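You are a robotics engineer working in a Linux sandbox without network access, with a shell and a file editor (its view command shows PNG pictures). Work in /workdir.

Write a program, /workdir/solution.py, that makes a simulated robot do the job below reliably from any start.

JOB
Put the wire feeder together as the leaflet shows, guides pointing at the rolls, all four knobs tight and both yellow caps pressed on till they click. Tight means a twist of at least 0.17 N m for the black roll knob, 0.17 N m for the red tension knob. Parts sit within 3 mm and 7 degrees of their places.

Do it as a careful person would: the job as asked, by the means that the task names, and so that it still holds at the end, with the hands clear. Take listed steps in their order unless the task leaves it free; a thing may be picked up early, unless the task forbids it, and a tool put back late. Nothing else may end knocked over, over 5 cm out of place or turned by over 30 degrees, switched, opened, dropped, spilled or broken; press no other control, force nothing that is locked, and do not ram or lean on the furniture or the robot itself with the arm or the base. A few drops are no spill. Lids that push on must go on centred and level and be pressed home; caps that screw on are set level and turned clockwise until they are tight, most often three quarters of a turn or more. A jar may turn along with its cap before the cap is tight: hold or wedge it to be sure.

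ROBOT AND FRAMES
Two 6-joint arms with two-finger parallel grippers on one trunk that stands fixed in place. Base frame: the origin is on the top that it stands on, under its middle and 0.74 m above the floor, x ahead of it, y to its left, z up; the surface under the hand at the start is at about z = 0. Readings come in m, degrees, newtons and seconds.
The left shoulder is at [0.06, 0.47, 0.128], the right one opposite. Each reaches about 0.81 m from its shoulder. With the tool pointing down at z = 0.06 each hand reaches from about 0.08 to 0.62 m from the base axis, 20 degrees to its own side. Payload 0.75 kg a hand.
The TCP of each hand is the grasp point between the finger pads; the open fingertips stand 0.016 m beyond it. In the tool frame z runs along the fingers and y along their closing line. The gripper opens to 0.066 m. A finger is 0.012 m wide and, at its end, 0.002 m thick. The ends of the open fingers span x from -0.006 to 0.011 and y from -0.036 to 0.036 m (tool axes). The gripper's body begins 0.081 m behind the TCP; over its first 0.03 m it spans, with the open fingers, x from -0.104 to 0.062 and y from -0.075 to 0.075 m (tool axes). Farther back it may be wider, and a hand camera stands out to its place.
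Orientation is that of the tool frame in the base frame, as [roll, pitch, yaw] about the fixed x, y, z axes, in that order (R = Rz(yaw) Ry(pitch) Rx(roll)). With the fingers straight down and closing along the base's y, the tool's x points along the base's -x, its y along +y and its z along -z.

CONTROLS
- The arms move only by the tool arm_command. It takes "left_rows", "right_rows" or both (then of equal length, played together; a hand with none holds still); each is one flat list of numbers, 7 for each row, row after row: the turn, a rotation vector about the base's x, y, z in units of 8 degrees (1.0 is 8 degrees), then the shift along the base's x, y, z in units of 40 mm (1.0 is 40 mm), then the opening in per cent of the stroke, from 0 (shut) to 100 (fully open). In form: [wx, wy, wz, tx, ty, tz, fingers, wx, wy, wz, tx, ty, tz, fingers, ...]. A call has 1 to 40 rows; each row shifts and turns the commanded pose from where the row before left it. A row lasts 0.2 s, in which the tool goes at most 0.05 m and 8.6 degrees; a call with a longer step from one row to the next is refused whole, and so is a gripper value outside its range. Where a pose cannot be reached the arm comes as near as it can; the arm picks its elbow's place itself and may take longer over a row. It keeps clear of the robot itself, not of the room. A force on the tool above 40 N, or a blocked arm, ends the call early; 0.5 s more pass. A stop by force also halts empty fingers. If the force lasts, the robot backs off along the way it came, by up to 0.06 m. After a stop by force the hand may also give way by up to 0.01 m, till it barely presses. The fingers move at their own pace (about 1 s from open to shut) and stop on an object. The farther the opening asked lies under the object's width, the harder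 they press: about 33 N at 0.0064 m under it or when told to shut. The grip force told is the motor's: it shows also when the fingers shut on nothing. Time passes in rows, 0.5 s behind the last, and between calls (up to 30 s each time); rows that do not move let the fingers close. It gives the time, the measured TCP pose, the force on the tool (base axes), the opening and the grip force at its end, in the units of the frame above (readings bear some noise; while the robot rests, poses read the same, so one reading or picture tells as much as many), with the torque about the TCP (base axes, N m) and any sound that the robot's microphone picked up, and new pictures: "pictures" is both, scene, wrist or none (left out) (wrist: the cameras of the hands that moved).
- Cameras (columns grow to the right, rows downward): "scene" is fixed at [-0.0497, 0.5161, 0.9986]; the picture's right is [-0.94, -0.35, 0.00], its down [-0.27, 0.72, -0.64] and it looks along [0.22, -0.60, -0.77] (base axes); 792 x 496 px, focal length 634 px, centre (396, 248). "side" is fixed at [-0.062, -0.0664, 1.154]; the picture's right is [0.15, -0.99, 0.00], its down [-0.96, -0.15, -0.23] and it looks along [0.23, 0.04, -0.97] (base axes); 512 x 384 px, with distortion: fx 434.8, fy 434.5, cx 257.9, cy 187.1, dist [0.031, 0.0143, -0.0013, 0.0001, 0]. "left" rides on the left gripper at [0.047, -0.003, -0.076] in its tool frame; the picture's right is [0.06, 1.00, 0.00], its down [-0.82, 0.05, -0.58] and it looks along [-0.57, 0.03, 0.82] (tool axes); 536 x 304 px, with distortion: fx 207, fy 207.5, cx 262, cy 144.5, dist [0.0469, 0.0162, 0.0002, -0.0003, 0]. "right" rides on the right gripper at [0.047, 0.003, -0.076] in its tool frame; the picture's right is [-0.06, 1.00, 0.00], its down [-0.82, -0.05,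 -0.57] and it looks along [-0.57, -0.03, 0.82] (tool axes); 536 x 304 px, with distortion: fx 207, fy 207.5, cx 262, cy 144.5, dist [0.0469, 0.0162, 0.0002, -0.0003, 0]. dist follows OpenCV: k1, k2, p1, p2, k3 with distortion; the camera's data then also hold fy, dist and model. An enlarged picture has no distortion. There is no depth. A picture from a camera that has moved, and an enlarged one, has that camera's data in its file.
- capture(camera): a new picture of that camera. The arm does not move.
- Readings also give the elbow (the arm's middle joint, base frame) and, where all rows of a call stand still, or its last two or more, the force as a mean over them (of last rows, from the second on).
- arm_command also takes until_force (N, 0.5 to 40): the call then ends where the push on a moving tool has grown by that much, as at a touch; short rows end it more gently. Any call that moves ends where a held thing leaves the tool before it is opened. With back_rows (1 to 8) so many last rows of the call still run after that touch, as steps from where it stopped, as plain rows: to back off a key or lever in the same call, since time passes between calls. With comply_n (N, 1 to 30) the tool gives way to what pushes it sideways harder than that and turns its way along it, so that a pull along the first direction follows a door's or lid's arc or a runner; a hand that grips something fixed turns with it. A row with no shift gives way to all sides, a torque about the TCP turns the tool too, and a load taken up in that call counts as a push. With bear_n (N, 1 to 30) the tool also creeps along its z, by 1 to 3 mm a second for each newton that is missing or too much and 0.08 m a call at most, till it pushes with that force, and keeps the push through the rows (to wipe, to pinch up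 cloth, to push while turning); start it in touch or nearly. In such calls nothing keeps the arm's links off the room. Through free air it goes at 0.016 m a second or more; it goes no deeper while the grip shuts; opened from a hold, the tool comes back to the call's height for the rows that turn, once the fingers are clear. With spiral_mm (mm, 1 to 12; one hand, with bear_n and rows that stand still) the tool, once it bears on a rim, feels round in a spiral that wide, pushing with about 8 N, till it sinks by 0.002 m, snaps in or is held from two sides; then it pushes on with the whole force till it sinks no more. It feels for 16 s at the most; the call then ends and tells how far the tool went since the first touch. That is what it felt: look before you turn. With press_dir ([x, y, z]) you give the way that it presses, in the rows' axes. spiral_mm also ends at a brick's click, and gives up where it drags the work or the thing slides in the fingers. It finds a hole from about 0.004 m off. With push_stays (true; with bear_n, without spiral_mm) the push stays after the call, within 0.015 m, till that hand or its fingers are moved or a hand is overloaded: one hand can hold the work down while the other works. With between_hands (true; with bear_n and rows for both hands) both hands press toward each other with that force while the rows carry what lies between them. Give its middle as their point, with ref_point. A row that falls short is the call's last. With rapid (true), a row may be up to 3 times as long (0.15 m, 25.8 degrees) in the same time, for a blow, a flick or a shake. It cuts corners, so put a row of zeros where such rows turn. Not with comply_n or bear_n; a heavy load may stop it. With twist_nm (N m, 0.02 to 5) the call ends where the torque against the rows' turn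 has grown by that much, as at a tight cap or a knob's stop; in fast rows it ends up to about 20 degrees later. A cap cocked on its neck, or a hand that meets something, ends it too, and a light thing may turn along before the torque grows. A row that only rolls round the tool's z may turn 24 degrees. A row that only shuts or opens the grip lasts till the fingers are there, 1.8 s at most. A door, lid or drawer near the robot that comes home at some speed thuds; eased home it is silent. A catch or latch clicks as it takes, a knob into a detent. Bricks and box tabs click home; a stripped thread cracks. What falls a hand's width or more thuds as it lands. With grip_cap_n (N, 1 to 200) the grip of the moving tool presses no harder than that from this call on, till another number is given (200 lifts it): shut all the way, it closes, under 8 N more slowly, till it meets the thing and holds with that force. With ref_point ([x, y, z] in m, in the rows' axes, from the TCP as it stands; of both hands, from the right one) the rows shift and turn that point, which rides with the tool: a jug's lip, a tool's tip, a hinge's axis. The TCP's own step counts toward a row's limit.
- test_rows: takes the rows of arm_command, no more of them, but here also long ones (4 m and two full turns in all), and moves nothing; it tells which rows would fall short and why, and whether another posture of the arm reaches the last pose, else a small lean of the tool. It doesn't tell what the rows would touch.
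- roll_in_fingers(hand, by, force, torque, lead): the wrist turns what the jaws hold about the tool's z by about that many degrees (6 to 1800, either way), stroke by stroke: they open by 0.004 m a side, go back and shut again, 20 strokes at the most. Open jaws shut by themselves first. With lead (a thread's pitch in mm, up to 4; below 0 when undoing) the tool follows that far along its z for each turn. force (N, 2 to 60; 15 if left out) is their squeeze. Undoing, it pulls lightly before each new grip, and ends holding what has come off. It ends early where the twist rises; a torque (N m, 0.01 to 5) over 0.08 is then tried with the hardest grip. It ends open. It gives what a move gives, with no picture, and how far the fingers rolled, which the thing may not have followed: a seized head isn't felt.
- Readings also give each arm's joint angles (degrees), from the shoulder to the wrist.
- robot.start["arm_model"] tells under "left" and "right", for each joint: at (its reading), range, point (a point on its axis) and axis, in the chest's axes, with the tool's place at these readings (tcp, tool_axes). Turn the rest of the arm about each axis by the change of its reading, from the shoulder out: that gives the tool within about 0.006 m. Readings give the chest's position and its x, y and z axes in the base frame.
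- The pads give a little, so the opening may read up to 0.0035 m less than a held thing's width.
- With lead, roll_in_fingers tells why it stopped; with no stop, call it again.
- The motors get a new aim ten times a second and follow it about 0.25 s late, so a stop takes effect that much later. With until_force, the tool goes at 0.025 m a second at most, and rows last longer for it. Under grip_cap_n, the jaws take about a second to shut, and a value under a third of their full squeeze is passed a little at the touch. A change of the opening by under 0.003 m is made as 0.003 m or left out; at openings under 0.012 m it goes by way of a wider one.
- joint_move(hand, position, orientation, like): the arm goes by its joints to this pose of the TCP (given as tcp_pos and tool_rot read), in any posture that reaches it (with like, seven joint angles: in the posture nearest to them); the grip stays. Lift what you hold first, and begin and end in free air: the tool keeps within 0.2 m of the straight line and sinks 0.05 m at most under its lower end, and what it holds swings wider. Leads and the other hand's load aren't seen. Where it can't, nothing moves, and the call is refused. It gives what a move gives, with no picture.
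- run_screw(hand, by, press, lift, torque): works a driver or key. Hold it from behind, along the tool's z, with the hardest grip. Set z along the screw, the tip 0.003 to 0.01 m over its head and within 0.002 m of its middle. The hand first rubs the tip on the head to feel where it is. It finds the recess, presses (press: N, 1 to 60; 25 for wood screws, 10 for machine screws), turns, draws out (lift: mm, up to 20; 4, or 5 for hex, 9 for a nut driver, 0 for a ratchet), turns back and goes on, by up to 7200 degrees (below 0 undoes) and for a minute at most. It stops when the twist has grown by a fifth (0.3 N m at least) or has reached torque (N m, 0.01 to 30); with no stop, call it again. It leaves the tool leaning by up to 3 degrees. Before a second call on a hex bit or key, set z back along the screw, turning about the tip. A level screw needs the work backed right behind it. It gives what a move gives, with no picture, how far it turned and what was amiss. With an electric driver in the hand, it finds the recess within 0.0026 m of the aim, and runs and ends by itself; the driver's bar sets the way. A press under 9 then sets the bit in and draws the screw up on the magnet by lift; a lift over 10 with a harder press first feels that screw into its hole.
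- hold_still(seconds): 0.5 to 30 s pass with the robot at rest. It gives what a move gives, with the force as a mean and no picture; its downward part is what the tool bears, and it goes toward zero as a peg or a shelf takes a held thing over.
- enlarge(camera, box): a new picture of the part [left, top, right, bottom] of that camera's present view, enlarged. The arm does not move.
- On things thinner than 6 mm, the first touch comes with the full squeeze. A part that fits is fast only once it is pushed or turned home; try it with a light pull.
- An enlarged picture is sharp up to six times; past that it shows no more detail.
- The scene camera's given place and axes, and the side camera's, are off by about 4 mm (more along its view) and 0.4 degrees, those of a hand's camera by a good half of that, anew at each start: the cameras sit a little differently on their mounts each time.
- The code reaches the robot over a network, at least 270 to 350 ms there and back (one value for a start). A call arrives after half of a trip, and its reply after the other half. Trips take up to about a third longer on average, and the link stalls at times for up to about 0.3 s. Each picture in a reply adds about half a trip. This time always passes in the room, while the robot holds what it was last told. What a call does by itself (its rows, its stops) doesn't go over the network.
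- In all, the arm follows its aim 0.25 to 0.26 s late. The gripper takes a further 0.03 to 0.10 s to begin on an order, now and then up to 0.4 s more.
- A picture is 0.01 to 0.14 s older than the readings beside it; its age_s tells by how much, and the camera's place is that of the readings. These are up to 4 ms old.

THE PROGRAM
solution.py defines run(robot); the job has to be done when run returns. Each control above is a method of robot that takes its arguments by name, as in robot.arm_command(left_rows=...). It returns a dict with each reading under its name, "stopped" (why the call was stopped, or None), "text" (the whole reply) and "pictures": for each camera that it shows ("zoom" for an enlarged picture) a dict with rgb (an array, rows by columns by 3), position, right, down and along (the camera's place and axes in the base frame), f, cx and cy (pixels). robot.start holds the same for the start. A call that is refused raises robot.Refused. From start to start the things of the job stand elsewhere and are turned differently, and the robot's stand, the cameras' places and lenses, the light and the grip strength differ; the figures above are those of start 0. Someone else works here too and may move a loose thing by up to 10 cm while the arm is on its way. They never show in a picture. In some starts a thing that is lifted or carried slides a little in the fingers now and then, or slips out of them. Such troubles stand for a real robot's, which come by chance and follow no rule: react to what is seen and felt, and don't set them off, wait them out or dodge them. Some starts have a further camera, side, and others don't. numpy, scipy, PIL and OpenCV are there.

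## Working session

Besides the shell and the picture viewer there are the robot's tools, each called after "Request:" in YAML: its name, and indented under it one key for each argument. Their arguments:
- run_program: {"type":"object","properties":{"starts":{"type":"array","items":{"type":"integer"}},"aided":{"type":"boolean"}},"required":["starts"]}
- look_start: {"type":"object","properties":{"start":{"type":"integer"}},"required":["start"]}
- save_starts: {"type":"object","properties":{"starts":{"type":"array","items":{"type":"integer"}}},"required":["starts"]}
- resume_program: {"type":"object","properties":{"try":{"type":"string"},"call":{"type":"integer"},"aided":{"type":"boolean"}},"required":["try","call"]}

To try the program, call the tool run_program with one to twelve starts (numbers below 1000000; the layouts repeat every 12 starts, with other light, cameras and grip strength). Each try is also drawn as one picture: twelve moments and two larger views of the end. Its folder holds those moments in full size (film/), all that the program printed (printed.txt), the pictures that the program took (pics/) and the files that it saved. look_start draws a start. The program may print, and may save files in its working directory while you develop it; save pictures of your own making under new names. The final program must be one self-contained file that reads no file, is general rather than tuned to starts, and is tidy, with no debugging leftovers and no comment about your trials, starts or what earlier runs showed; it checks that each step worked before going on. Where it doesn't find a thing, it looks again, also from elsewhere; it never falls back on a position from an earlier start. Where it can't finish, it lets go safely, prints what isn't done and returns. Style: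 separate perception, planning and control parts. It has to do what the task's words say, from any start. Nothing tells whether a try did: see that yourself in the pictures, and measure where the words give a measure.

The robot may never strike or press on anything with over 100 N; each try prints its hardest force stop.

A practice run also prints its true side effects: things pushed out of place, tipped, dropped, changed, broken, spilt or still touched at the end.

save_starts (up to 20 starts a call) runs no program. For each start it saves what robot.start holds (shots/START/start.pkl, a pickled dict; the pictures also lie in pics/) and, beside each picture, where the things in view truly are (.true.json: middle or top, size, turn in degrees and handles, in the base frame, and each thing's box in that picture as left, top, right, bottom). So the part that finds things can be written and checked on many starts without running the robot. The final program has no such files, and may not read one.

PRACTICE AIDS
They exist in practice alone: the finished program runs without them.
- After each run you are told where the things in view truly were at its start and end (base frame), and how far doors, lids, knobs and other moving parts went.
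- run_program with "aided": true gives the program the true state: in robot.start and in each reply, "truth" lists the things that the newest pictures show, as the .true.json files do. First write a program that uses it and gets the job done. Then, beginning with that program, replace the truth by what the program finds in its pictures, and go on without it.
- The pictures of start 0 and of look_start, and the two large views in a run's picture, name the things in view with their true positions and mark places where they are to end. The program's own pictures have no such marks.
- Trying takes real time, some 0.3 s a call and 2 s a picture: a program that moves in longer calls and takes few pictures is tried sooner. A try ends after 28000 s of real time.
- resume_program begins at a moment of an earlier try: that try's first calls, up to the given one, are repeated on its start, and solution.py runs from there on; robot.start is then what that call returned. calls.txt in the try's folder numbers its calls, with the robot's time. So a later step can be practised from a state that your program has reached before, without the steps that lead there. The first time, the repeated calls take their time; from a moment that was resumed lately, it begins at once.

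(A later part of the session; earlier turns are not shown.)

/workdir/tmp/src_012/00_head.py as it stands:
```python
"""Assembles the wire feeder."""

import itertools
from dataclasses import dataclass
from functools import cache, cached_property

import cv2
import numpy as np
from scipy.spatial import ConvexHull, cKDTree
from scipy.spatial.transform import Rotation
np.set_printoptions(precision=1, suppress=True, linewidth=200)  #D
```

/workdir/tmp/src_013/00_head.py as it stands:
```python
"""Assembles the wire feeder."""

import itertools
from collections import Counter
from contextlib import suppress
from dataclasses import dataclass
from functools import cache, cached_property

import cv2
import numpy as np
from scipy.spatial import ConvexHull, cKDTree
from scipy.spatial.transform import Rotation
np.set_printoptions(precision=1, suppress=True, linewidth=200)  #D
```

Request:
run_program:
  starts: [25,26,29,31,33,45,46,47,48,51]
  aided: true

```text
start 25: the program ran to its end; ended at 1201 s after 589 calls; force stops 0; side effects: none; picture: runs/019_start25/film.png
truly, at the start (base frame, m): blue wire guide middle [0.08, -0.061, 0.015], turned 1.0 degrees; white wire guide middle [0.309, 0.022, 0.015], turned -101.0 degrees; brass wire guide middle [0.347, 0.017, 0.015], turned -88.0 degrees; drive roll middle [0.157, -0.014, 0.007], turned -99.0 degrees; pressure arm middle [0.132, -0.308, 0.012], turned -6.0 degrees; drive roll middle [0.239, 0.11, 0.007], turned 79.0 degrees; pressure arm middle [0.438, -0.312, 0.012], turned 144.0 degrees; black roll knob middle [0.388, -0.065, 0.009], turned 113.0 degrees; red tension knob middle [0.034, -0.335, 0.016], turned -101.0 degrees; yellow pivot cap middle [0.323, -0.344, 0.008], turned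 55.0 degrees; black roll knob middle [0.461, -0.014, 0.009], turned 34.0 degrees; red tension knob middle [0.198, -0.469, 0.016], turned -54.0 degrees; yellow pivot cap middle [0.314, -0.46, 0.008], turned 92.0 degrees; brass retaining cap middle [0.31, 0.49, 0.016], turned -90.0 degrees; leaflet middle [0.559, 0.34, 0.133], turned -90.0 degrees; copper nozzle middle [0.22, 0.49, 0.023], turned -90.0 degrees
truly, at the end (base frame, m): blue wire guide middle [0.27, -0.08, 0.042], turned -90.0 degrees; white wire guide middle [0.27, -0.17, 0.042], turned -90.0 degrees; brass wire guide middle [0.27, -0.262, 0.042], turned 90.0 degrees; drive roll middle [0.25, -0.125, 0.048], turned -178.0 degrees; pressure arm middle [0.3, -0.124, 0.047], turned -90.0 degrees; drive roll middle [0.25, -0.215, 0.048], turned 90.0 degrees; pressure arm middle [0.299, -0.216, 0.047], turned -90.0 degrees; black roll knob middle [0.25, -0.125, 0.064], turned 95.0 degrees; red tension knob middle [0.316, -0.099, 0.069], turned -175.0 degrees; yellow pivot cap middle [0.316, -0.189, 0.061], turned 85.0 degrees; black roll knob middle [0.25, -0.215, 0.064], turned 1.0 degrees; red tension knob middle [0.316, -0.241, 0.069], turned -100.0 degrees; yellow pivot cap middle [0.316, -0.151, 0.061], turned 138.0 degrees; brass retaining cap middle [0.31, 0.49, 0.016], turned -90.0 degrees; copper nozzle middle [0.22, 0.49, 0.023], turned -90.0 degrees; new electrode middle [0.335, 0.25, 0.022], turned -90.0 degrees
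real time 1574 cpu 59 calls 590

start 26: the program ran to its end; ended at 2016 s after 983 calls; force stops 0; side effects: none; picture: runs/019_start26/film.png
truly, at the start (base frame, m): blue wire guide middle [0.284, 0.108, 0.015], turned 100.0 degrees; white wire guide middle [0.202, -0.001, 0.015], turned -63.0 degrees; brass wire guide middle [0.42, -0.095, 0.015], turned 76.0 degrees; drive roll middle [0.202, 0.096, 0.007], turned 178.0 degrees; pressure arm middle [0.135, -0.327, 0.012], turned 43.0 degrees; drive roll middle [0.387, 0.076, 0.007], turned -79.0 degrees; pressure arm middle [0.417, -0.344, 0.012], turned 122.0 degrees; black roll knob middle [0.381, 0.004, 0.009], turned -61.0 degrees; red tension knob middle [0.269, -0.353, 0.016], turned 16.0 degrees; yellow pivot cap middle [0.333, -0.423, 0.008], turned 135.0 degrees; black roll knob middle [0.416, 0.18, 0.009], turned -52.0 degrees; red tension knob middle [0.247, -0.423, 0.016], turned -77.0 degrees; yellow pivot cap middle [0.45, -0.428, 0.008], turned 27.0 degrees; brass retaining cap middle [0.31, 0.49, 0.016], turned -90.0 degrees; leaflet middle [0.559, 0.34, 0.133], turned -90.0 degrees; copper nozzle middle [0.22, 0.49, 0.023], turned -90.0 degrees
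truly, at the end (base frame, m): blue wire guide middle [0.27, -0.08, 0.042], turned -90.0 degrees; white wire guide middle [0.27, -0.17, 0.042], turned -90.0 degrees; brass wire guide middle [0.27, -0.261, 0.042], turned 90.0 degrees; drive roll middle [0.25, -0.125, 0.048], turned 180.0 degrees; pressure arm middle [0.299, -0.215, 0.047], turned -90.0 degrees; drive roll middle [0.25, -0.215, 0.048], turned 90.0 degrees; pressure arm middle [0.3, -0.125, 0.047], turned -90.0 degrees; black roll knob middle [0.25, -0.125, 0.064], turned -64.0 degrees; red tension knob middle [0.269, -0.353, 0.016], turned 16.0 degrees; yellow pivot cap middle [0.316, -0.151, 0.061], turned -180.0 degrees; black roll knob middle [0.25, -0.215, 0.064], turned -175.0 degrees; red tension knob middle [0.247, -0.423, 0.016], turned -77.0 degrees; yellow pivot cap middle [0.354, -0.162, 0.058], turned -51.0 degrees; brass retaining cap middle [0.31, 0.49, 0.016], turned -90.0 degrees; copper nozzle middle [0.22, 0.49, 0.023], turned -90.0 degrees; new electrode middle [0.335, 0.25, 0.022], turned -90.0 degrees
real time 2679 cpu 141 calls 984

start 29: the program ran to its end; ended at 1936 s after 1103 calls; force stops 0; side effects: none; picture: runs/019_start29/film.png
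truly, at the start (base frame, m): blue wire guide middle [0.186, -0.079, 0.015], turned -115.0 degrees; white wire guide middle [0.128, -0.081, 0.015], turned 116.0 degrees; brass wire guide middle [0.389, -0.079, 0.015], turned -95.0 degrees; drive roll middle [0.14, 0.123, 0.007], turned 25.0 degrees; pressure arm middle [0.22, -0.383, 0.012], turned -163.0 degrees; drive roll middle [0.365, 0.003, 0.007], turned -96.0 degrees; pressure arm middle [0.027, -0.278, 0.012], turned -105.0 degrees; black roll knob middle [0.305, 0.014, 0.009], turned -78.0 degrees; red tension knob middle [0.203, -0.483, 0.016], turned 169.0 degrees; yellow pivot cap middle [0.357, -0.34, 0.008], turned -30.0 degrees; black roll knob middle [0.421, 0.102, 0.009], turned 3.0 degrees; red tension knob middle [0.253, -0.479, 0.016], turned 18.0 degrees; yellow pivot cap middle [0.312, -0.335, 0.008], turned -179.0 degrees; brass retaining cap middle [0.31, 0.49, 0.016], turned -90.0 degrees; leaflet middle [0.559, 0.34, 0.133], turned -90.0 degrees; copper nozzle middle [0.22, 0.49, 0.023], turned -90.0 degrees
truly, at the end (base frame, m): blue wire guide middle [0.27, -0.08, 0.042], turned -90.0 degrees; white wire guide middle [0.27, -0.17, 0.042], turned -90.0 degrees; brass wire guide middle [0.27, -0.261, 0.042], turned 90.0 degrees; drive roll middle [0.25, -0.125, 0.048], turned 0.0 degrees; pressure arm middle [0.299, -0.215, 0.047], turned -91.0 degrees; drive roll middle [0.25, -0.215, 0.048], turned -3.0 degrees; pressure arm middle [0.3, -0.125, 0.047], turned -90.0 degrees; black roll knob middle [0.25, -0.125, 0.064], turned -109.0 degrees; red tension knob middle [0.203, -0.483, 0.016], turned 169.0 degrees; yellow pivot cap middle [0.369, -0.347, 0.008], turned -180.0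 degrees; black roll knob middle [0.25, -0.215, 0.064], turned -52.0 degrees; red tension knob middle [0.253, -0.479, 0.016], turned 18.0 degrees; yellow pivot cap middle [0.316, -0.151, 0.061], turned -163.0 degrees; brass retaining cap middle [0.31, 0.49, 0.016], turned -90.0 degrees; copper nozzle middle [0.22, 0.49, 0.023], turned -90.0 degrees; new electrode middle [0.335, 0.25, 0.022], turned -90.0 degrees
real time 2530 cpu 118 calls 1104

start 31: the program ran to its end; ended at 1283 s after 676 calls; force stops 0; side effects: none; picture: runs/019_start31/film.png
truly, at the start (base frame, m): blue wire guide middle [0.11, -0.17, 0.015], turned -16.0 degrees; white wire guide middle [0.206, -0.093, 0.015], turned 85.0 degrees; brass wire guide middle [0.281, -0.048, 0.015], turned -14.0 degrees; drive roll middle [0.115, 0.083, 0.007], turned -19.0 degrees; pressure arm middle [0.253, -0.394, 0.012], turned -172.0 degrees; drive roll middle [0.273, 0.008, 0.007], turned 59.0 degrees; pressure arm middle [0.137, -0.251, 0.012], turned -27.0 degrees; black roll knob middle [0.368, -0.037, 0.009], turned -77.0 degrees; red tension knob middle [-0.002, -0.324, 0.016], turned 28.0 degrees; yellow pivot cap middle [0.266, -0.523, 0.008], turned -109.0 degrees; black roll knob middle [0.387, 0.076, 0.009], turned 20.0 degrees; red tension knob middle [0.368, -0.529, 0.016], turned 37.0 degrees; yellow pivot cap middle [0.379, -0.38, 0.008], turned 164.0 degrees; brass retaining cap middle [0.31, 0.44, 0.016], turned -90.0 degrees; copper nozzle middle [0.22, 0.44, 0.023], turned -90.0 degrees; leaflet middle [0.559, 0.29, 0.133], turned -90.0 degrees
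truly, at the end (base frame, m): blue wire guide middle [0.27, -0.13, 0.042], turned -90.0 degrees; white wire guide middle [0.27, -0.22, 0.042], turned 90.0 degrees; brass wire guide middle [0.27, -0.312, 0.042], turned 90.0 degrees; drive roll middle [0.25, -0.265, 0.048], turned 0.0 degrees; pressure arm middle [0.299, -0.265, 0.047], turned -90.0 degrees; drive roll middle [0.25, -0.175, 0.048], turned -1.0 degrees; pressure arm middle [0.3, -0.175, 0.047], turned -90.0 degrees; black roll knob middle [0.25, -0.175, 0.064], turned -122.0 degrees; red tension knob middle [0.316, -0.291, 0.069], turned -73.0 degrees; yellow pivot cap middle [0.316, -0.201, 0.061], turned -49.0 degrees; black roll knob middle [0.25, -0.265, 0.064], turned 109.0 degrees; red tension knob middle [0.316, -0.149, 0.069], turned 96.0 degrees; yellow pivot cap middle [0.316, -0.239, 0.061], turned -151.0 degrees; brass retaining cap middle [0.31, 0.44, 0.016], turned -90.0 degrees; copper nozzle middle [0.22, 0.44, 0.023], turned -90.0 degrees; leaflet middle [0.559, 0.29, 0.133], turned -90.0 degrees
real time 1800 cpu 73 calls 677

start 33: the program ran to its end; ended at 1260 s after 650 calls; force stops 0; side effects: none; picture: runs/019_start33/film.png
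truly, at the start (base frame, m): blue wire guide middle [0.249, 0.011, 0.015], turned -110.0 degrees; white wire guide middle [0.293, 0.014, 0.015], turned -101.0 degrees; brass wire guide middle [0.188, -0.064, 0.015], turned -66.0 degrees; drive roll middle [0.19, 0.063, 0.007], turned -82.0 degrees; pressure arm middle [0.428, -0.368, 0.012], turned 90.0 degrees; drive roll middle [0.257, 0.112, 0.007], turned -146.0 degrees; pressure arm middle [0.257, -0.381, 0.012], turned -144.0 degrees; black roll knob middle [0.386, 0.152, 0.009], turned 177.0 degrees; red tension knob middle [0.161, -0.364, 0.016], turned -155.0 degrees; yellow pivot cap middle [0.265, -0.474, 0.008], turned -111.0 degrees; black roll knob middle [0.374, 0.003, 0.009], turned -109.0 degrees; red tension knob middle [0.354, -0.431, 0.016], turned -121.0 degrees; yellow pivot cap middle [0.429, -0.465, 0.008], turned -143.0 degrees; brass retaining cap middle [0.31, 0.49, 0.016], turned -90.0 degrees; leaflet middle [0.559, 0.34, 0.133], turned -90.0 degrees; copper nozzle middle [0.22, 0.49, 0.023], turned -90.0 degrees
truly, at the end (base frame, m): blue wire guide middle [0.27, -0.08, 0.042], turned -90.0 degrees; white wire guide middle [0.27, -0.17, 0.042], turned -90.0 degrees; brass wire guide middle [0.27, -0.262, 0.042], turned 90.0 degrees; drive roll middle [0.25, -0.125, 0.048], turned -90.0 degrees; pressure arm middle [0.299, -0.124, 0.047], turned -91.0 degrees; drive roll middle [0.25, -0.215, 0.048], turned -2.0 degrees; pressure arm middle [0.299, -0.215, 0.047], turned -90.0 degrees; black roll knob middle [0.25, -0.215, 0.064], turned 4.0 degrees; red tension knob middle [0.316, -0.241, 0.069], turned -173.0 degrees; yellow pivot cap middle [0.316, -0.151, 0.061], turned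 -66.0 degrees; black roll knob middle [0.25, -0.125, 0.064], turned -128.0 degrees; red tension knob middle [0.316, -0.099, 0.069], turned -92.0 degrees; yellow pivot cap middle [0.316, -0.189, 0.061], turned -113.0 degrees; brass retaining cap middle [0.31, 0.49, 0.016], turned -90.0 degrees; copper nozzle middle [0.22, 0.49, 0.023], turned -90.0 degrees; new electrode middle [0.335, 0.25, 0.022], turned -90.0 degrees
real time 1637 cpu 63 calls 651

start 45: the program ran to its end; ended at 1181 s after 606 calls; force stops 0; side effects: none; picture: runs/019_start45/film.png
truly, at the start (base frame, m): blue wire guide middle [0.249, 0.011, 0.015], turned -110.0 degrees; white wire guide middle [0.293, 0.014, 0.015], turned -101.0 degrees; brass wire guide middle [0.188, -0.064, 0.015], turned -66.0 degrees; drive roll middle [0.19, 0.063, 0.007], turned -82.0 degrees; pressure arm middle [0.428, -0.368, 0.012], turned 90.0 degrees; drive roll middle [0.257, 0.112, 0.007], turned -146.0 degrees; pressure arm middle [0.257, -0.381, 0.012], turned -144.0 degrees; black roll knob middle [0.386, 0.152, 0.009], turned 177.0 degrees; red tension knob middle [0.161, -0.364, 0.016], turned -155.0 degrees; yellow pivot cap middle [0.265, -0.474, 0.008], turned -111.0 degrees; black roll knob middle [0.374, 0.003, 0.009], turned -109.0 degrees; red tension knob middle [0.354, -0.431, 0.016], turned -121.0 degrees; yellow pivot cap middle [0.429, -0.465, 0.008], turned -143.0 degrees; leaflet middle [0.559, 0.34, 0.133], turned -90.0 degrees; new electrode middle [0.335, 0.25, 0.022], turned -90.0 degrees; burnt electrode middle [0.335, 0.2, 0.022], turned -90.0 degrees
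truly, at the end (base frame, m): blue wire guide middle [0.27, -0.08, 0.042], turned -90.0 degrees; white wire guide middle [0.27, -0.17, 0.042], turned -90.0 degrees; brass wire guide middle [0.27, -0.261, 0.042], turned 90.0 degrees; drive roll middle [0.25, -0.125, 0.048], turned -90.0 degrees; pressure arm middle [0.299, -0.125, 0.047], turned -90.0 degrees; drive roll middle [0.25, -0.215, 0.048], turned -180.0 degrees; pressure arm middle [0.299, -0.215, 0.047], turned -90.0 degrees; black roll knob middle [0.25, -0.215, 0.064], turned 40.0 degrees; red tension knob middle [0.316, -0.241, 0.069], turned -172.0 degrees; yellow pivot cap middle [0.316, -0.151, 0.061], turned -66.0 degrees; black roll knob middle [0.25, -0.125, 0.064], turned -117.0 degrees; red tension knob middle [0.316, -0.099, 0.069], turned -79.0 degrees; yellow pivot cap middle [0.316, -0.189, 0.061], turned -113.0 degrees; new electrode middle [0.335, 0.25, 0.022], turned -90.0 degrees; leaflet middle [0.559, 0.34, 0.133], turned -90.0 degrees; burnt electrode middle [0.335, 0.2, 0.022], turned -90.0 degrees
real time 1567 cpu 65 calls 607

start 46: the program ran to its end; ended at 1997 s after 1144 calls; force stops 0; side effects: none; picture: runs/019_start46/film.png
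truly, at the start (base frame, m): blue wire guide middle [0.306, 0.015, 0.015], turned -107.0 degrees; white wire guide middle [0.241, 0.036, 0.015], turned -85.0 degrees; brass wire guide middle [0.444, -0.04, 0.015], turned -50.0 degrees; drive roll middle [0.1, -0.017, 0.007], turned 23.0 degrees; pressure arm middle [0.178, -0.267, 0.012], turned 94.0 degrees; drive roll middle [0.11, 0.055, 0.007], turned 72.0 degrees; pressure arm middle [0.535, -0.404, 0.012], turned 133.0 degrees; black roll knob middle [0.386, -0.042, 0.009], turned -148.0 degrees; red tension knob middle [0.199, -0.427, 0.016], turned -81.0 degrees; yellow pivot cap middle [0.359, -0.35, 0.008], turned -85.0 degrees; black roll knob middle [0.473, 0.028, 0.009], turned -63.0 degrees; red tension knob middle [0.35, -0.418, 0.016], turned 137.0 degrees; yellow pivot cap middle [0.421, -0.391, 0.008], turned 19.0 degrees; brass retaining cap middle [0.31, 0.49, 0.016], turned -90.0 degrees; leaflet middle [0.559, 0.34, 0.133], turned -90.0 degrees; copper nozzle middle [0.22, 0.49, 0.023], turned -90.0 degrees
truly, at the end (base frame, m): blue wire guide middle [0.27, -0.08, 0.042], turned -89.0 degrees; white wire guide middle [0.27, -0.17, 0.042], turned -90.0 degrees; brass wire guide middle [0.27, -0.262, 0.042], turned 91.0 degrees; drive roll middle [0.25, -0.215, 0.048], turned 180.0 degrees; pressure arm middle [0.299, -0.125, 0.047], turned -90.0 degrees; drive roll middle [0.25, -0.125, 0.048], turned 89.0 degrees; pressure arm middle [0.299, -0.215, 0.047], turned -90.0 degrees; black roll knob middle [0.25, -0.125, 0.064], turned 164.0 degrees; red tension knob middle [0.199, -0.427, 0.016], turned -81.0 degrees; yellow pivot cap middle [0.316, -0.151, 0.061], turned -56.0 degrees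; black roll knob middle [0.25, -0.215, 0.064], turned -169.0 degrees; red tension knob middle [0.35, -0.418, 0.016], turned 137.0 degrees; yellow pivot cap middle [0.45, -0.283, 0.008], turned -113.0 degrees; brass retaining cap middle [0.31, 0.49, 0.016], turned -90.0 degrees; copper nozzle middle [0.22, 0.49, 0.023], turned -90.0 degrees; new electrode middle [0.335, 0.25, 0.022], turned -90.0 degrees
real time 2744 cpu 124 calls 1145

start 47: the program ran to its end; ended at 330 s after 154 calls; force stops 0; side effects: none; picture: runs/019_start47/film.png
truly, at the start (base frame, m): blue wire guide middle [0.127, 0.114, 0.015], turned 32.0 degrees; white wire guide middle [0.324, -0.017, 0.015], turned -129.0 degrees; brass wire guide middle [0.291, 0.051, 0.015], turned -115.0 degrees; drive roll middle [0.135, -0.014, 0.007], turned -123.0 degrees; pressure arm middle [0.159, -0.126, 0.012], turned -163.0 degrees; drive roll middle [0.24, 0.123, 0.007], turned -112.0 degrees; pressure arm middle [0.11, -0.345, 0.012], turned -71.0 degrees; black roll knob middle [0.424, -0.144, 0.009], turned 161.0 degrees; red tension knob middle [0.15, -0.237, 0.016], turned -164.0 degrees; yellow pivot cap middle [0.381, -0.339, 0.008], turned 122.0 degrees; black roll knob middle [0.311, 0.112, 0.009], turned -95.0 degrees; red tension knob middle [0.214, -0.42, 0.016], turned 122.0 degrees; yellow pivot cap middle [0.301, -0.439, 0.008], turned -50.0 degrees; brass retaining cap middle [0.31, 0.49, 0.016], turned -90.0 degrees; leaflet middle [0.559, 0.34, 0.133], turned -90.0 degrees; copper nozzle middle [0.22, 0.49, 0.023], turned -90.0 degrees
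truly, at the end (base frame, m): blue wire guide middle [0.27, -0.08, 0.042], turned -90.0 degrees; white wire guide middle [0.209, -0.016, 0.015], turned 116.0 degrees; brass wire guide middle [0.291, 0.051, 0.015], turned -115.0 degrees; drive roll middle [0.135, -0.014, 0.007], turned -123.0 degrees; pressure arm middle [0.159, -0.126, 0.012], turned -163.0 degrees; drive roll middle [0.24, 0.123, 0.007], turned -112.0 degrees; pressure arm middle [0.11, -0.345, 0.012], turned -71.0 degrees; black roll knob middle [0.424, -0.144, 0.009], turned 161.0 degrees; red tension knob middle [0.15, -0.237, 0.016], turned -164.0 degrees; yellow pivot cap middle [0.381, -0.339, 0.008], turned 122.0 degrees; black roll knob middle [0.311, 0.112, 0.009], turned -95.0 degrees; red tension knob middle [0.214, -0.42, 0.016], turned 122.0 degrees; yellow pivot cap middle [0.301, -0.439, 0.008], turned -50.0 degrees; brass retaining cap middle [0.31, 0.49, 0.016], turned -90.0 degrees; copper nozzle middle [0.22, 0.49, 0.023], turned -90.0 degrees; new electrode middle [0.335, 0.25, 0.022], turned -90.0 degrees
real time 462 cpu 57 calls 155

start 48: the program ran to its end; ended at 1605 s after 800 calls; force stops 0; side effects: none; picture: runs/019_start48/film.png
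truly, at the start (base frame, m): blue wire guide middle [0.105, -0.026, 0.015], turned 4.0 degrees; white wire guide middle [0.278, -0.018, 0.015], turned -138.0 degrees; brass wire guide middle [0.373, -0.097, 0.015], turned -128.0 degrees; drive roll middle [0.108, 0.111, 0.007], turned -129.0 degrees; pressure arm middle [0.25, -0.394, 0.012], turned -123.0 degrees; drive roll middle [0.276, 0.113, 0.007], turned 174.0 degrees; pressure arm middle [0.111, -0.181, 0.012], turned -45.0 degrees; black roll knob middle [0.4, -0.007, 0.009], turned -164.0 degrees; red tension knob middle [0.169, -0.375, 0.016], turned -176.0 degrees; yellow pivot cap middle [0.257, -0.491, 0.008], turned -100.0 degrees; black roll knob middle [0.296, 0.062, 0.009], turned -92.0 degrees; red tension knob middle [0.34, -0.372, 0.016], turned -142.0 degrees; yellow pivot cap middle [0.396, -0.406, 0.008], turned -100.0 degrees; brass retaining cap middle [0.31, 0.49, 0.016], turned -90.0 degrees; leaflet middle [0.559, 0.34, 0.133], turned -90.0 degrees; copper nozzle middle [0.22, 0.49, 0.023], turned -90.0 degrees
truly, at the end (base frame, m): blue wire guide middle [0.27, -0.08, 0.042], turned -90.0 degrees; white wire guide middle [0.27, -0.17, 0.042], turned -90.0 degrees; brass wire guide middle [0.27, -0.262, 0.042], turned 90.0 degrees; drive roll middle [0.25, -0.125, 0.048], turned 180.0 degrees; pressure arm middle [0.299, -0.124, 0.047], turned -91.0 degrees; drive roll middle [0.25, -0.215, 0.048], turned 180.0 degrees; pressure arm middle [0.031, -0.192, 0.024], turned 101.0 degrees; black roll knob middle [0.25, -0.215, 0.064], turned -179.0 degrees; red tension knob middle [0.169, -0.375, 0.016], turned -176.0 degrees; yellow pivot cap middle [0.257, -0.491, 0.008], turned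 -100.0 degrees; black roll knob middle [0.25, -0.125, 0.064], turned -110.0 degrees; red tension knob middle [0.34, -0.372, 0.016], turned -142.0 degrees; yellow pivot cap middle [0.396, -0.406, 0.008], turned -100.0 degrees; brass retaining cap middle [0.31, 0.49, 0.016], turned -90.0 degrees; copper nozzle middle [0.22, 0.49, 0.023], turned -90.0 degrees; new electrode middle [0.335, 0.25, 0.022], turned -90.0 degrees
real time 1953 cpu 180 calls 801

start 51: the program ran to its end; ended at 1366 s after 653 calls; force stops 0; side effects: none; picture: runs/019_start51/film.png
truly, at the start (base frame, m): blue wire guide middle [0.15, -0.065, 0.015], turned 15.0 degrees; white wire guide middle [0.251, 0.048, 0.015], turned -100.0 degrees; brass wire guide middle [0.369, 0.003, 0.015], turned -121.0 degrees; drive roll middle [0.102, 0.084, 0.007], turned 4.0 degrees; pressure arm middle [0.246, -0.41, 0.012], turned -176.0 degrees; drive roll middle [0.194, 0.096, 0.007], turned 62.0 degrees; pressure arm middle [0.438, -0.095, 0.012], turned 12.0 degrees; black roll knob middle [0.329, 0.067, 0.009], turned -37.0 degrees; red tension knob middle [0.089, -0.243, 0.016], turned 155.0 degrees; yellow pivot cap middle [0.483, -0.301, 0.008], turned -74.0 degrees; black roll knob middle [0.447, 0.082, 0.009], turned 11.0 degrees; red tension knob middle [0.432, -0.286, 0.016], turned 38.0 degrees; yellow pivot cap middle [0.341, -0.334, 0.008], turned 131.0 degrees; leaflet middle [0.559, 0.34, 0.133], turned -90.0 degrees; new electrode middle [0.335, 0.25, 0.022], turned -90.0 degrees; burnt electrode middle [0.335, 0.2, 0.022], turned -90.0 degrees
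truly, at the end (base frame, m): blue wire guide middle [0.27, -0.08, 0.042], turned -89.0 degrees; white wire guide middle [0.27, -0.17, 0.042], turned -90.0 degrees; brass wire guide middle [0.27, -0.262, 0.042], turned 90.0 degrees; drive roll middle [0.25, -0.215, 0.048], turned -89.0 degrees; pressure arm middle [0.299, -0.125, 0.047], turned -91.0 degrees; drive roll middle [0.25, -0.125, 0.048], turned -1.0 degrees; pressure arm middle [0.3, -0.215, 0.047], turned -90.0 degrees; black roll knob middle [0.25, -0.215, 0.064], turned 153.0 degrees; red tension knob middle [0.316, -0.099, 0.069], turned 94.0 degrees; yellow pivot cap middle [0.316, -0.151, 0.061], turned -58.0 degrees; black roll knob middle [0.25, -0.125, 0.064], turned 42.0 degrees; red tension knob middle [0.316, -0.241, 0.069], turned -17.0 degrees; yellow pivot cap middle [0.316, -0.189, 0.061], turned 147.0 degrees; new electrode middle [0.335, 0.25, 0.022], turned -90.0 degrees; leaflet middle [0.559, 0.34, 0.133], turned -90.0 degrees; scrap tray middle [0.23, 0.22, 0.013], turned -90.0 degrees
real time 1761 cpu 79 calls 654
```

```bash
cd /workdir && ls && wc -l src/* && cat src/00_head.py && cat dev/build.py
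```

```text
dev
mont.py
pics
runs
shots
solution.py
src
start0
tmp
    13 src/00_head.py
   232 src/10_geometry.py
   152 src/20_shapes.py
    42 src/25_hand.py
   223 src/30_fit.py
   100 src/35_colour.py
   152 src/38_spot.py
    89 src/40_calibration.py
   144 src/45_bench.py
    73 src/50_kinematics.py
   252 src/55_planner.py
   107 src/60_arm.py
   304 src/65_handling.py
   252 src/70_job.py
  2135 total
"""Assembles the wire feeder."""

import itertools
from collections import Counter
from contextlib import contextmanager, suppress
from dataclasses import dataclass
from functools import cache, cached_property

import cv2
import numpy as np
from scipy.spatial import ConvexHull, cKDTree
from scipy.spatial.transform import Rotation
np.set_printoptions(precision=1, suppress=True, linewidth=200)  #D
import glob,sys
def source(upto='zz'):
    return '\n\n'.join(open(f).read().rstrip()+'\n' for f in sorted(glob.glob('/workdir/src/*.py')) if f.split('/')[-1][:2]<=upto)
if __name__=='__main__':
    s=source()
    open('/workdir/dev/feeder.py','w').write(s)
    if len(sys.argv)>1:
        if sys.argv[1]!='final':
            s=s.replace("import itertools\n","import os as _os\n_os.environ['OPENBLAS_NUM_THREADS']='1'\nimport itertools\n",1); res=None
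            for f in sys.argv[1:]:
                if ':' in f: res=(f.split(':')[0],int(f.split(':')[1]))
                elif f!='dev': s+='\n\n'+open(f).read()
            s+=f'\n_RESUME={res!r}\n'+open('/workdir/dev/logwrap.py').read()
        else: s=''.join(l for l in s.splitlines(True) if not l.rstrip().endswith('#D'))
        open('/workdir/solution.py','w').write(s)
```

```bash
cd /workdir && cat dev/sum.py && ls runs 2>/dev/null | tail; ls -d */ 
```

```text
import sys,glob,re
for d in sorted(glob.glob(f'/workdir/runs/{sys.argv[1]}_*'),key=lambda d:int(d.split('start')[1])):
    out=[];feel=[];step='';last=None
    for l in open(d+'/out.txt'):
        l=l.strip()
        if l.startswith('====='): step=''.join(w[0] if i else w[:3] for i,w in enumerate(l[6:].replace('(','').split()[:-2]))+l.split()[-1]
        elif step.startswith('las') and l.startswith('INSPECT'): continue
        elif l.startswith('FEEL'): feel.append(step[:3]+l[-1])
        elif re.match(r'(SETBACK|fit|no fit|t=|held|seated|grasp|width|search|leaflet|tight|down|again|NEW|plate|The feeder is|>> None \| stopped in row \d+ \(right hand\): (the torque grew|it sank)|>> snap|#)',l): continue
        else:
            l=l[:int(sys.argv[2]) if len(sys.argv)>2 else 110]
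            if l not in [o[1] for o in out[-4:]]: out.append((step,l))
    print('##',d.split('/')[-1],'feel:',' '.join(feel))
    for s,l in out[:int(sys.argv[3]) if len(sys.argv)>3 else 16]: print('  ',s,l)
019_start25
019_start26
019_start29
019_start31
019_start33
019_start45
019_start46
019_start47
019_start48
019_start51
dev/
pics/
runs/
shots/
src/
start0/
tmp/
```

```bash
cd /workdir && python3 dev/sum.py 019 110 22
```

```text
## 019_start25 feel: blu0 dri0 dri1 dri2
   blarkis117 DROPPED at [386.2 -60.8  60. ] call 125
   blarkis117 >> None | the held thing left the tool (practice)
   blarkis117 black roll knob (inlet side): the part has slipped out of the fingers
   preais289 >> None | stopped in row 5 (right hand): the held thing left the tool; the commanded pose is now the measured 
   preais289 pressure arm (inlet side): the part has slipped out of the fingers
   yelcos357 DROPPED at [ 327.4 -248.5  119.5] call 366
   yelcos357 >> None | the held thing left the tool (practice)
   yelcos357 yellow cap (outlet side): the part has slipped out of the fingers
## 019_start26 feel: blu0 pre0 pre1 pre2
   driros99 set down at [ 120.  -175.    -0.3] 0.0
   blarkis142 DROPPED at [295.3 -55.8 123.5] call 152
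   blarkis142 >> None | the held thing left the tool (practice)
   blarkis142 black roll knob (inlet side): the part has slipped out of the fingers
   blarkos245 set down at [195.  20.   0.] 0.0
   yelcis402 DROPPED at [ 314.  -151.7  102.2] call 413
   yelcis402 yellow cap (inlet side): the part has slipped out of the fingers
   yelcis418 INSPECT yellow cap (inlet side)
   yelcis418 UNSEAT yellow cap (inlet side) (np.float64(0.0), 0.5755201362372361)
   yelcos465 yellow cap (outlet side): no such part was found where the hand can take it
   yelcos921 Giving up: yellow cap (outlet side) went wrong too often.
   yelcos921 Not done: yellow cap (outlet side), red tension knob (inlet side), red tension knob (outlet side)
## 019_start29 feel: dri0
   blugis19 set down at [  75. -171.    0.] 0.0
   whigm55 DROPPED at [ 272.5 -159.1  115.6] call 64
   whigm55 >> None | the held thing left the tool (practice)
   whigm55 white guide (middle): the part has slipped out of the fingers
   whigm69 INSPECT white guide (middle)
   whigm69 UNSEAT white guide (middle) (np.float64(0.0012344159308833257), 0.494556595032498)
   whigm69 set down at [ 120. -145.    0.] 0.0
   blarkis178 not tight [0.25, 0.24, 0.05, 0.06, 0.08]
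   blarkis178 not tight [0.25, 0.17, 0.12, -0.02, 0.12]
   blarkos296 set down at [ 105. -160.    0.] 0.0
   yelcos450 DROPPED at [ 360.4 -334.5   57.9] call 457
   yelcos450 >> None | the held thing left the tool (practice)
   yelcos450 yellow cap (outlet side): the part has slipped out of the fingers
   yelcos462 set down at [ 356.  -348.1    7.7] 90.0
   yelcos462 set down at [ 364.  -361.9    7.7] 90.0
   yelcos462 yellow cap (outlet side): the part cannot be taken up in a way that fits
   yelcos740 set down at [ 360.  -348.     7.7] 90.0
   yelcos740 set down at [ 364.  -346.9    7.7] 90.0
   yelcos1016 Giving up: yellow cap (outlet side) went wrong too often.
   yelcos1016 Not done: yellow cap (outlet side), red tension knob (inlet side), red tension knob (outlet side)
## 019_start31 feel: blu0 bla0
    FORGET white guide [ 167.3 -244.7   14.9]
    FORGET black roll knob [249.  147.3   9. ]
   blugis21 DROPPED at [ 269.9 -121.8   77.6] call 32
   blugis21 >> None | the held thing left the tool (practice)
   blugis21 blue guide (inlet side): the part has slipped out of the fingers
   blugis37 INSPECT blue guide (inlet side)
   blugis37 UNSEAT blue guide (inlet side) (np.float64(0.9431727811094855), 0.5616658037020378)
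   blugis37 set down at [  28.  -186.6    0. ] 0.0
   whigm80 ASIDE [-9.  0.  0.]
   whigm80 set down at [ 135. -130.    0.] 0.0
   blarkis173 DROPPED at [368.4 -30.2  57. ] call 180
   blarkis173 >> None | the held thing left the tool (practice)
   blarkis173 black roll knob (inlet side): the part has slipped out of the fingers
   blarkis185 not tight [0.19, 0.14, 0.21, 0.13, 0.23, 0.23, 0.31, 0.22, 0.18, 0.28, 0.29, 0.25, 0.21, 0.21, 0.12, 0.11, 0.1
   blarkis185 not tight [0.31, 0.24, 0.22, 0.17, 0.07, 0.02, 0.06]
   blarkos317 set down at [270. -10.   0.] 0.0
   preaos437 >> None | stopped in row 5 (right hand): the held thing left the tool; the commanded pose is now the measured 
   preaos437 pressure arm (outlet side): the part has slipped out of the fingers
   preaos448 ASIDE [-0. -9.  0.]
## 019_start33 feel: 
   bragos53 set down at [ 133.7 -142.8    0. ] 0.0
   bragos53 DROPPED at [ 131.3 -130.8   56. ] call 64
   bragos53 >> None | the held thing left the tool (practice)
   bragos53 brass guide (outlet side): the part has slipped out of the fingers
   driros105 set down at [ 150.  -220.    -0.3] 0.0
   blarkis141 not tight [0.03, 0.02, 0.04, 0.04]
   blarkos238 set down at [195.  20.   0.] 0.0
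   yelcis379 DROPPED at [ 271.5 -473.7   62.4] call 386
   yelcis379 >> None | the held thing left the tool (practice)
   yelcis379 yellow cap (inlet side): the part has slipped out of the fingers
   redtkos510 not tight [0.24, 0.22, 0.17, 0.0, 0.05, 0.06]
   redtkos510 not tight [0.3, 0.24, 0.15, 0.04, 0.07, 0.1]
## 019_start45 feel: pre0
   bragos58 set down at [ 133.7 -142.8    0. ] 0.0
   driris93 DROPPED at [195.8  59.2  53.9] call 101
   driris93 >> None | the held thing left the tool (practice)
   driris93 drive roll (inlet side): the part has slipped out of the fingers
   blarkis143 DROPPED at [302.8 -71.9 117.9] call 152
   blarkis143 black roll knob (inlet side): the part has slipped out of the fingers
   blarkis157 FORGET white guide [259.4 247.   14.9]
   blarkos246 set down at [195.  20.   0.] 0.0
## 019_start46 feel: bra0 pre0
   driris72 FORGET pressure arm [222.4 193.7  11.5]
   driros93 DROPPED at [104.2 -14.8  56.6] call 100
   driros93 >> None | the held thing left the tool (practice)
   driros93 drive roll (outlet side): the part has slipped out of the fingers
   driros105 set down at [ 105.  -160.    -0.3] 0.0
   blarkos227 set down at [ 105. -160.    0.] 0.0
   preais345 FORGET pressure arm [ 175.5 -266.4   11.5]
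   preais345 GONE
   yelcis389 DROPPED at [ 320.6 -152.2  111.8] call 398
   yelcis389 >> None | the held thing left the tool (practice)
   yelcis389 yellow cap (inlet side): the part has slipped out of the fingers
   yelcis403 INSPECT yellow cap (inlet side)
   yelcis403 UNSEAT yellow cap (inlet side) (np.float64(0.0), 0.3141417907847799)
   yelcos430 set down at [ 442.  -280.     7.7] 90.0
   yelcos430 set down at [ 443.1 -276.     7.7] 90.0
   yelcos430 yellow cap (outlet side): the part cannot be taken up in a way that fits
   yelcos1055 Giving up: yellow cap (outlet side) went wrong too often.
   yelcos1055 Not done: yellow cap (outlet side), red tension knob (inlet side), red tension knob (outlet side)
## 019_start47 feel: 
    FORGET white guide [ 193.6 -136.6   14.9]
    FORGET black roll knob [ 155.9 -113.2    9. ]
   whigm32 DROPPED at [ 267.6 -167.3  124.5] call 42
   whigm32 >> None | the held thing left the tool (practice)
   whigm32 white guide (middle): the part has slipped out of the fingers
   whigm47 INSPECT white guide (middle)
   whigm47 UNSEAT white guide (middle) (np.float64(0.0), 0.39338955762925765)
   whigm47 NO GRASP [277.1  13.8   6.9] 90.0 22.36420771833474
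   whigm47 HELP [277.1  13.8   6.9] call 53
   whigm47 set down at [209.9  20.    6.9] 90.0
   whigm47 NO GRASP [194.4  14.4   6.9] 90.0 13.221228223400269
   whigm47 HELP [194.4  14.4   6.9] call 86
   whigm47 set down at [207.9  12.5   6.9] 90.0
   whigm47 set down at [  15. -190.    0.] 0.0
   whigm47 ROUTE TIGHT [-49, -49, -43, -40, -42]
   whigm47 >> None | row 13 (row 13: the arm would meet the robot's body; short by 0.009 m and 5.0 degrees)
   whigm47 white guide (middle): row 13 (row 13: the arm would meet the robot's body; short by 0.009 m and 5.0 degrees)
   whigm129 ROUTE TIGHT [-38, -40, -42, -38, -41]
   whigm129 >> None | row 2 (row 2: the arm would meet the robot's body; short by 0.018 m and 8.0 degrees)
   whigm129 white guide (middle): row 2 (row 2: the arm would meet the robot's body; short by 0.018 m and 8.0 degrees)
   whigm132 set down at [   0. -205.    0.] 0.0
   whigm132 ROUTE TIGHT [-31, -32, -38, -40]
## 019_start48 feel: 
   whigm34 ASIDE [0. 9. 0.]
   blarkos201 DROPPED at [ 252.  -214.4  102.8] call 213
   blarkos201 >> None | the held thing left the tool (practice)
   blarkos201 black roll knob (outlet side): the part has slipped out of the fingers
   blarkos218 INSPECT black roll knob (outlet side)
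   preais288 DROPPED at [277.8 -91.8 123.6] call 297
   preais288 pressure arm (inlet side): the part has slipped out of the fingers
   preaos322 set down at [  21.5 -204.6   36.1] 91.43863600468302
   preaos322 NO GRASP [  29.8 -190.1   24.7] 91.43863600468302 inf
   preaos322 pressure arm (outlet side): no such part was found where the hand can take it
   preaos513 NO GRASP [  27.4 -208.6   28.8] 90.0 inf
   preaos570 NO GRASP [  27.4 -208.9   28.8] 90.0 inf
   preaos739 Giving up: pressure arm (outlet side) went wrong too often.
   preaos739 Not done: pressure arm (outlet side), yellow cap (inlet side), yellow cap (outlet side), red tension knob (inl
## 019_start51 feel: blu0 dri0
   blarkis119 DROPPED at [330.2  65.2  59.2] call 126
   blarkis119 >> None | the held thing left the tool (practice)
   blarkis119 black roll knob (inlet side): the part has slipped out of the fingers
   blarkis131 FORGET black roll knob [443.1  89.6   9. ]
   blarkis131 GONE
   blarkis131 set down at [210.   5.   0.] 0.0
   blarkis131 set down at [ 405. -415.    0.] 0.0
   blarkos260 NO GRASP [211.4   6.6   9. ] 180.0 14.185671274907046
   blarkos260 HELP [211.4   6.6   9. ] call 260
   blarkos260 set down at [199.5  27.8  12.3] 90.0
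   blarkos260 set down at [195.  20.   0.] 0.0
   yelcos446 DROPPED at [ 343.6 -333.    64.1] call 453
   yelcos446 >> None | the held thing left the tool (practice)
   yelcos446 yellow cap (outlet side): the part has slipped out of the fingers
```

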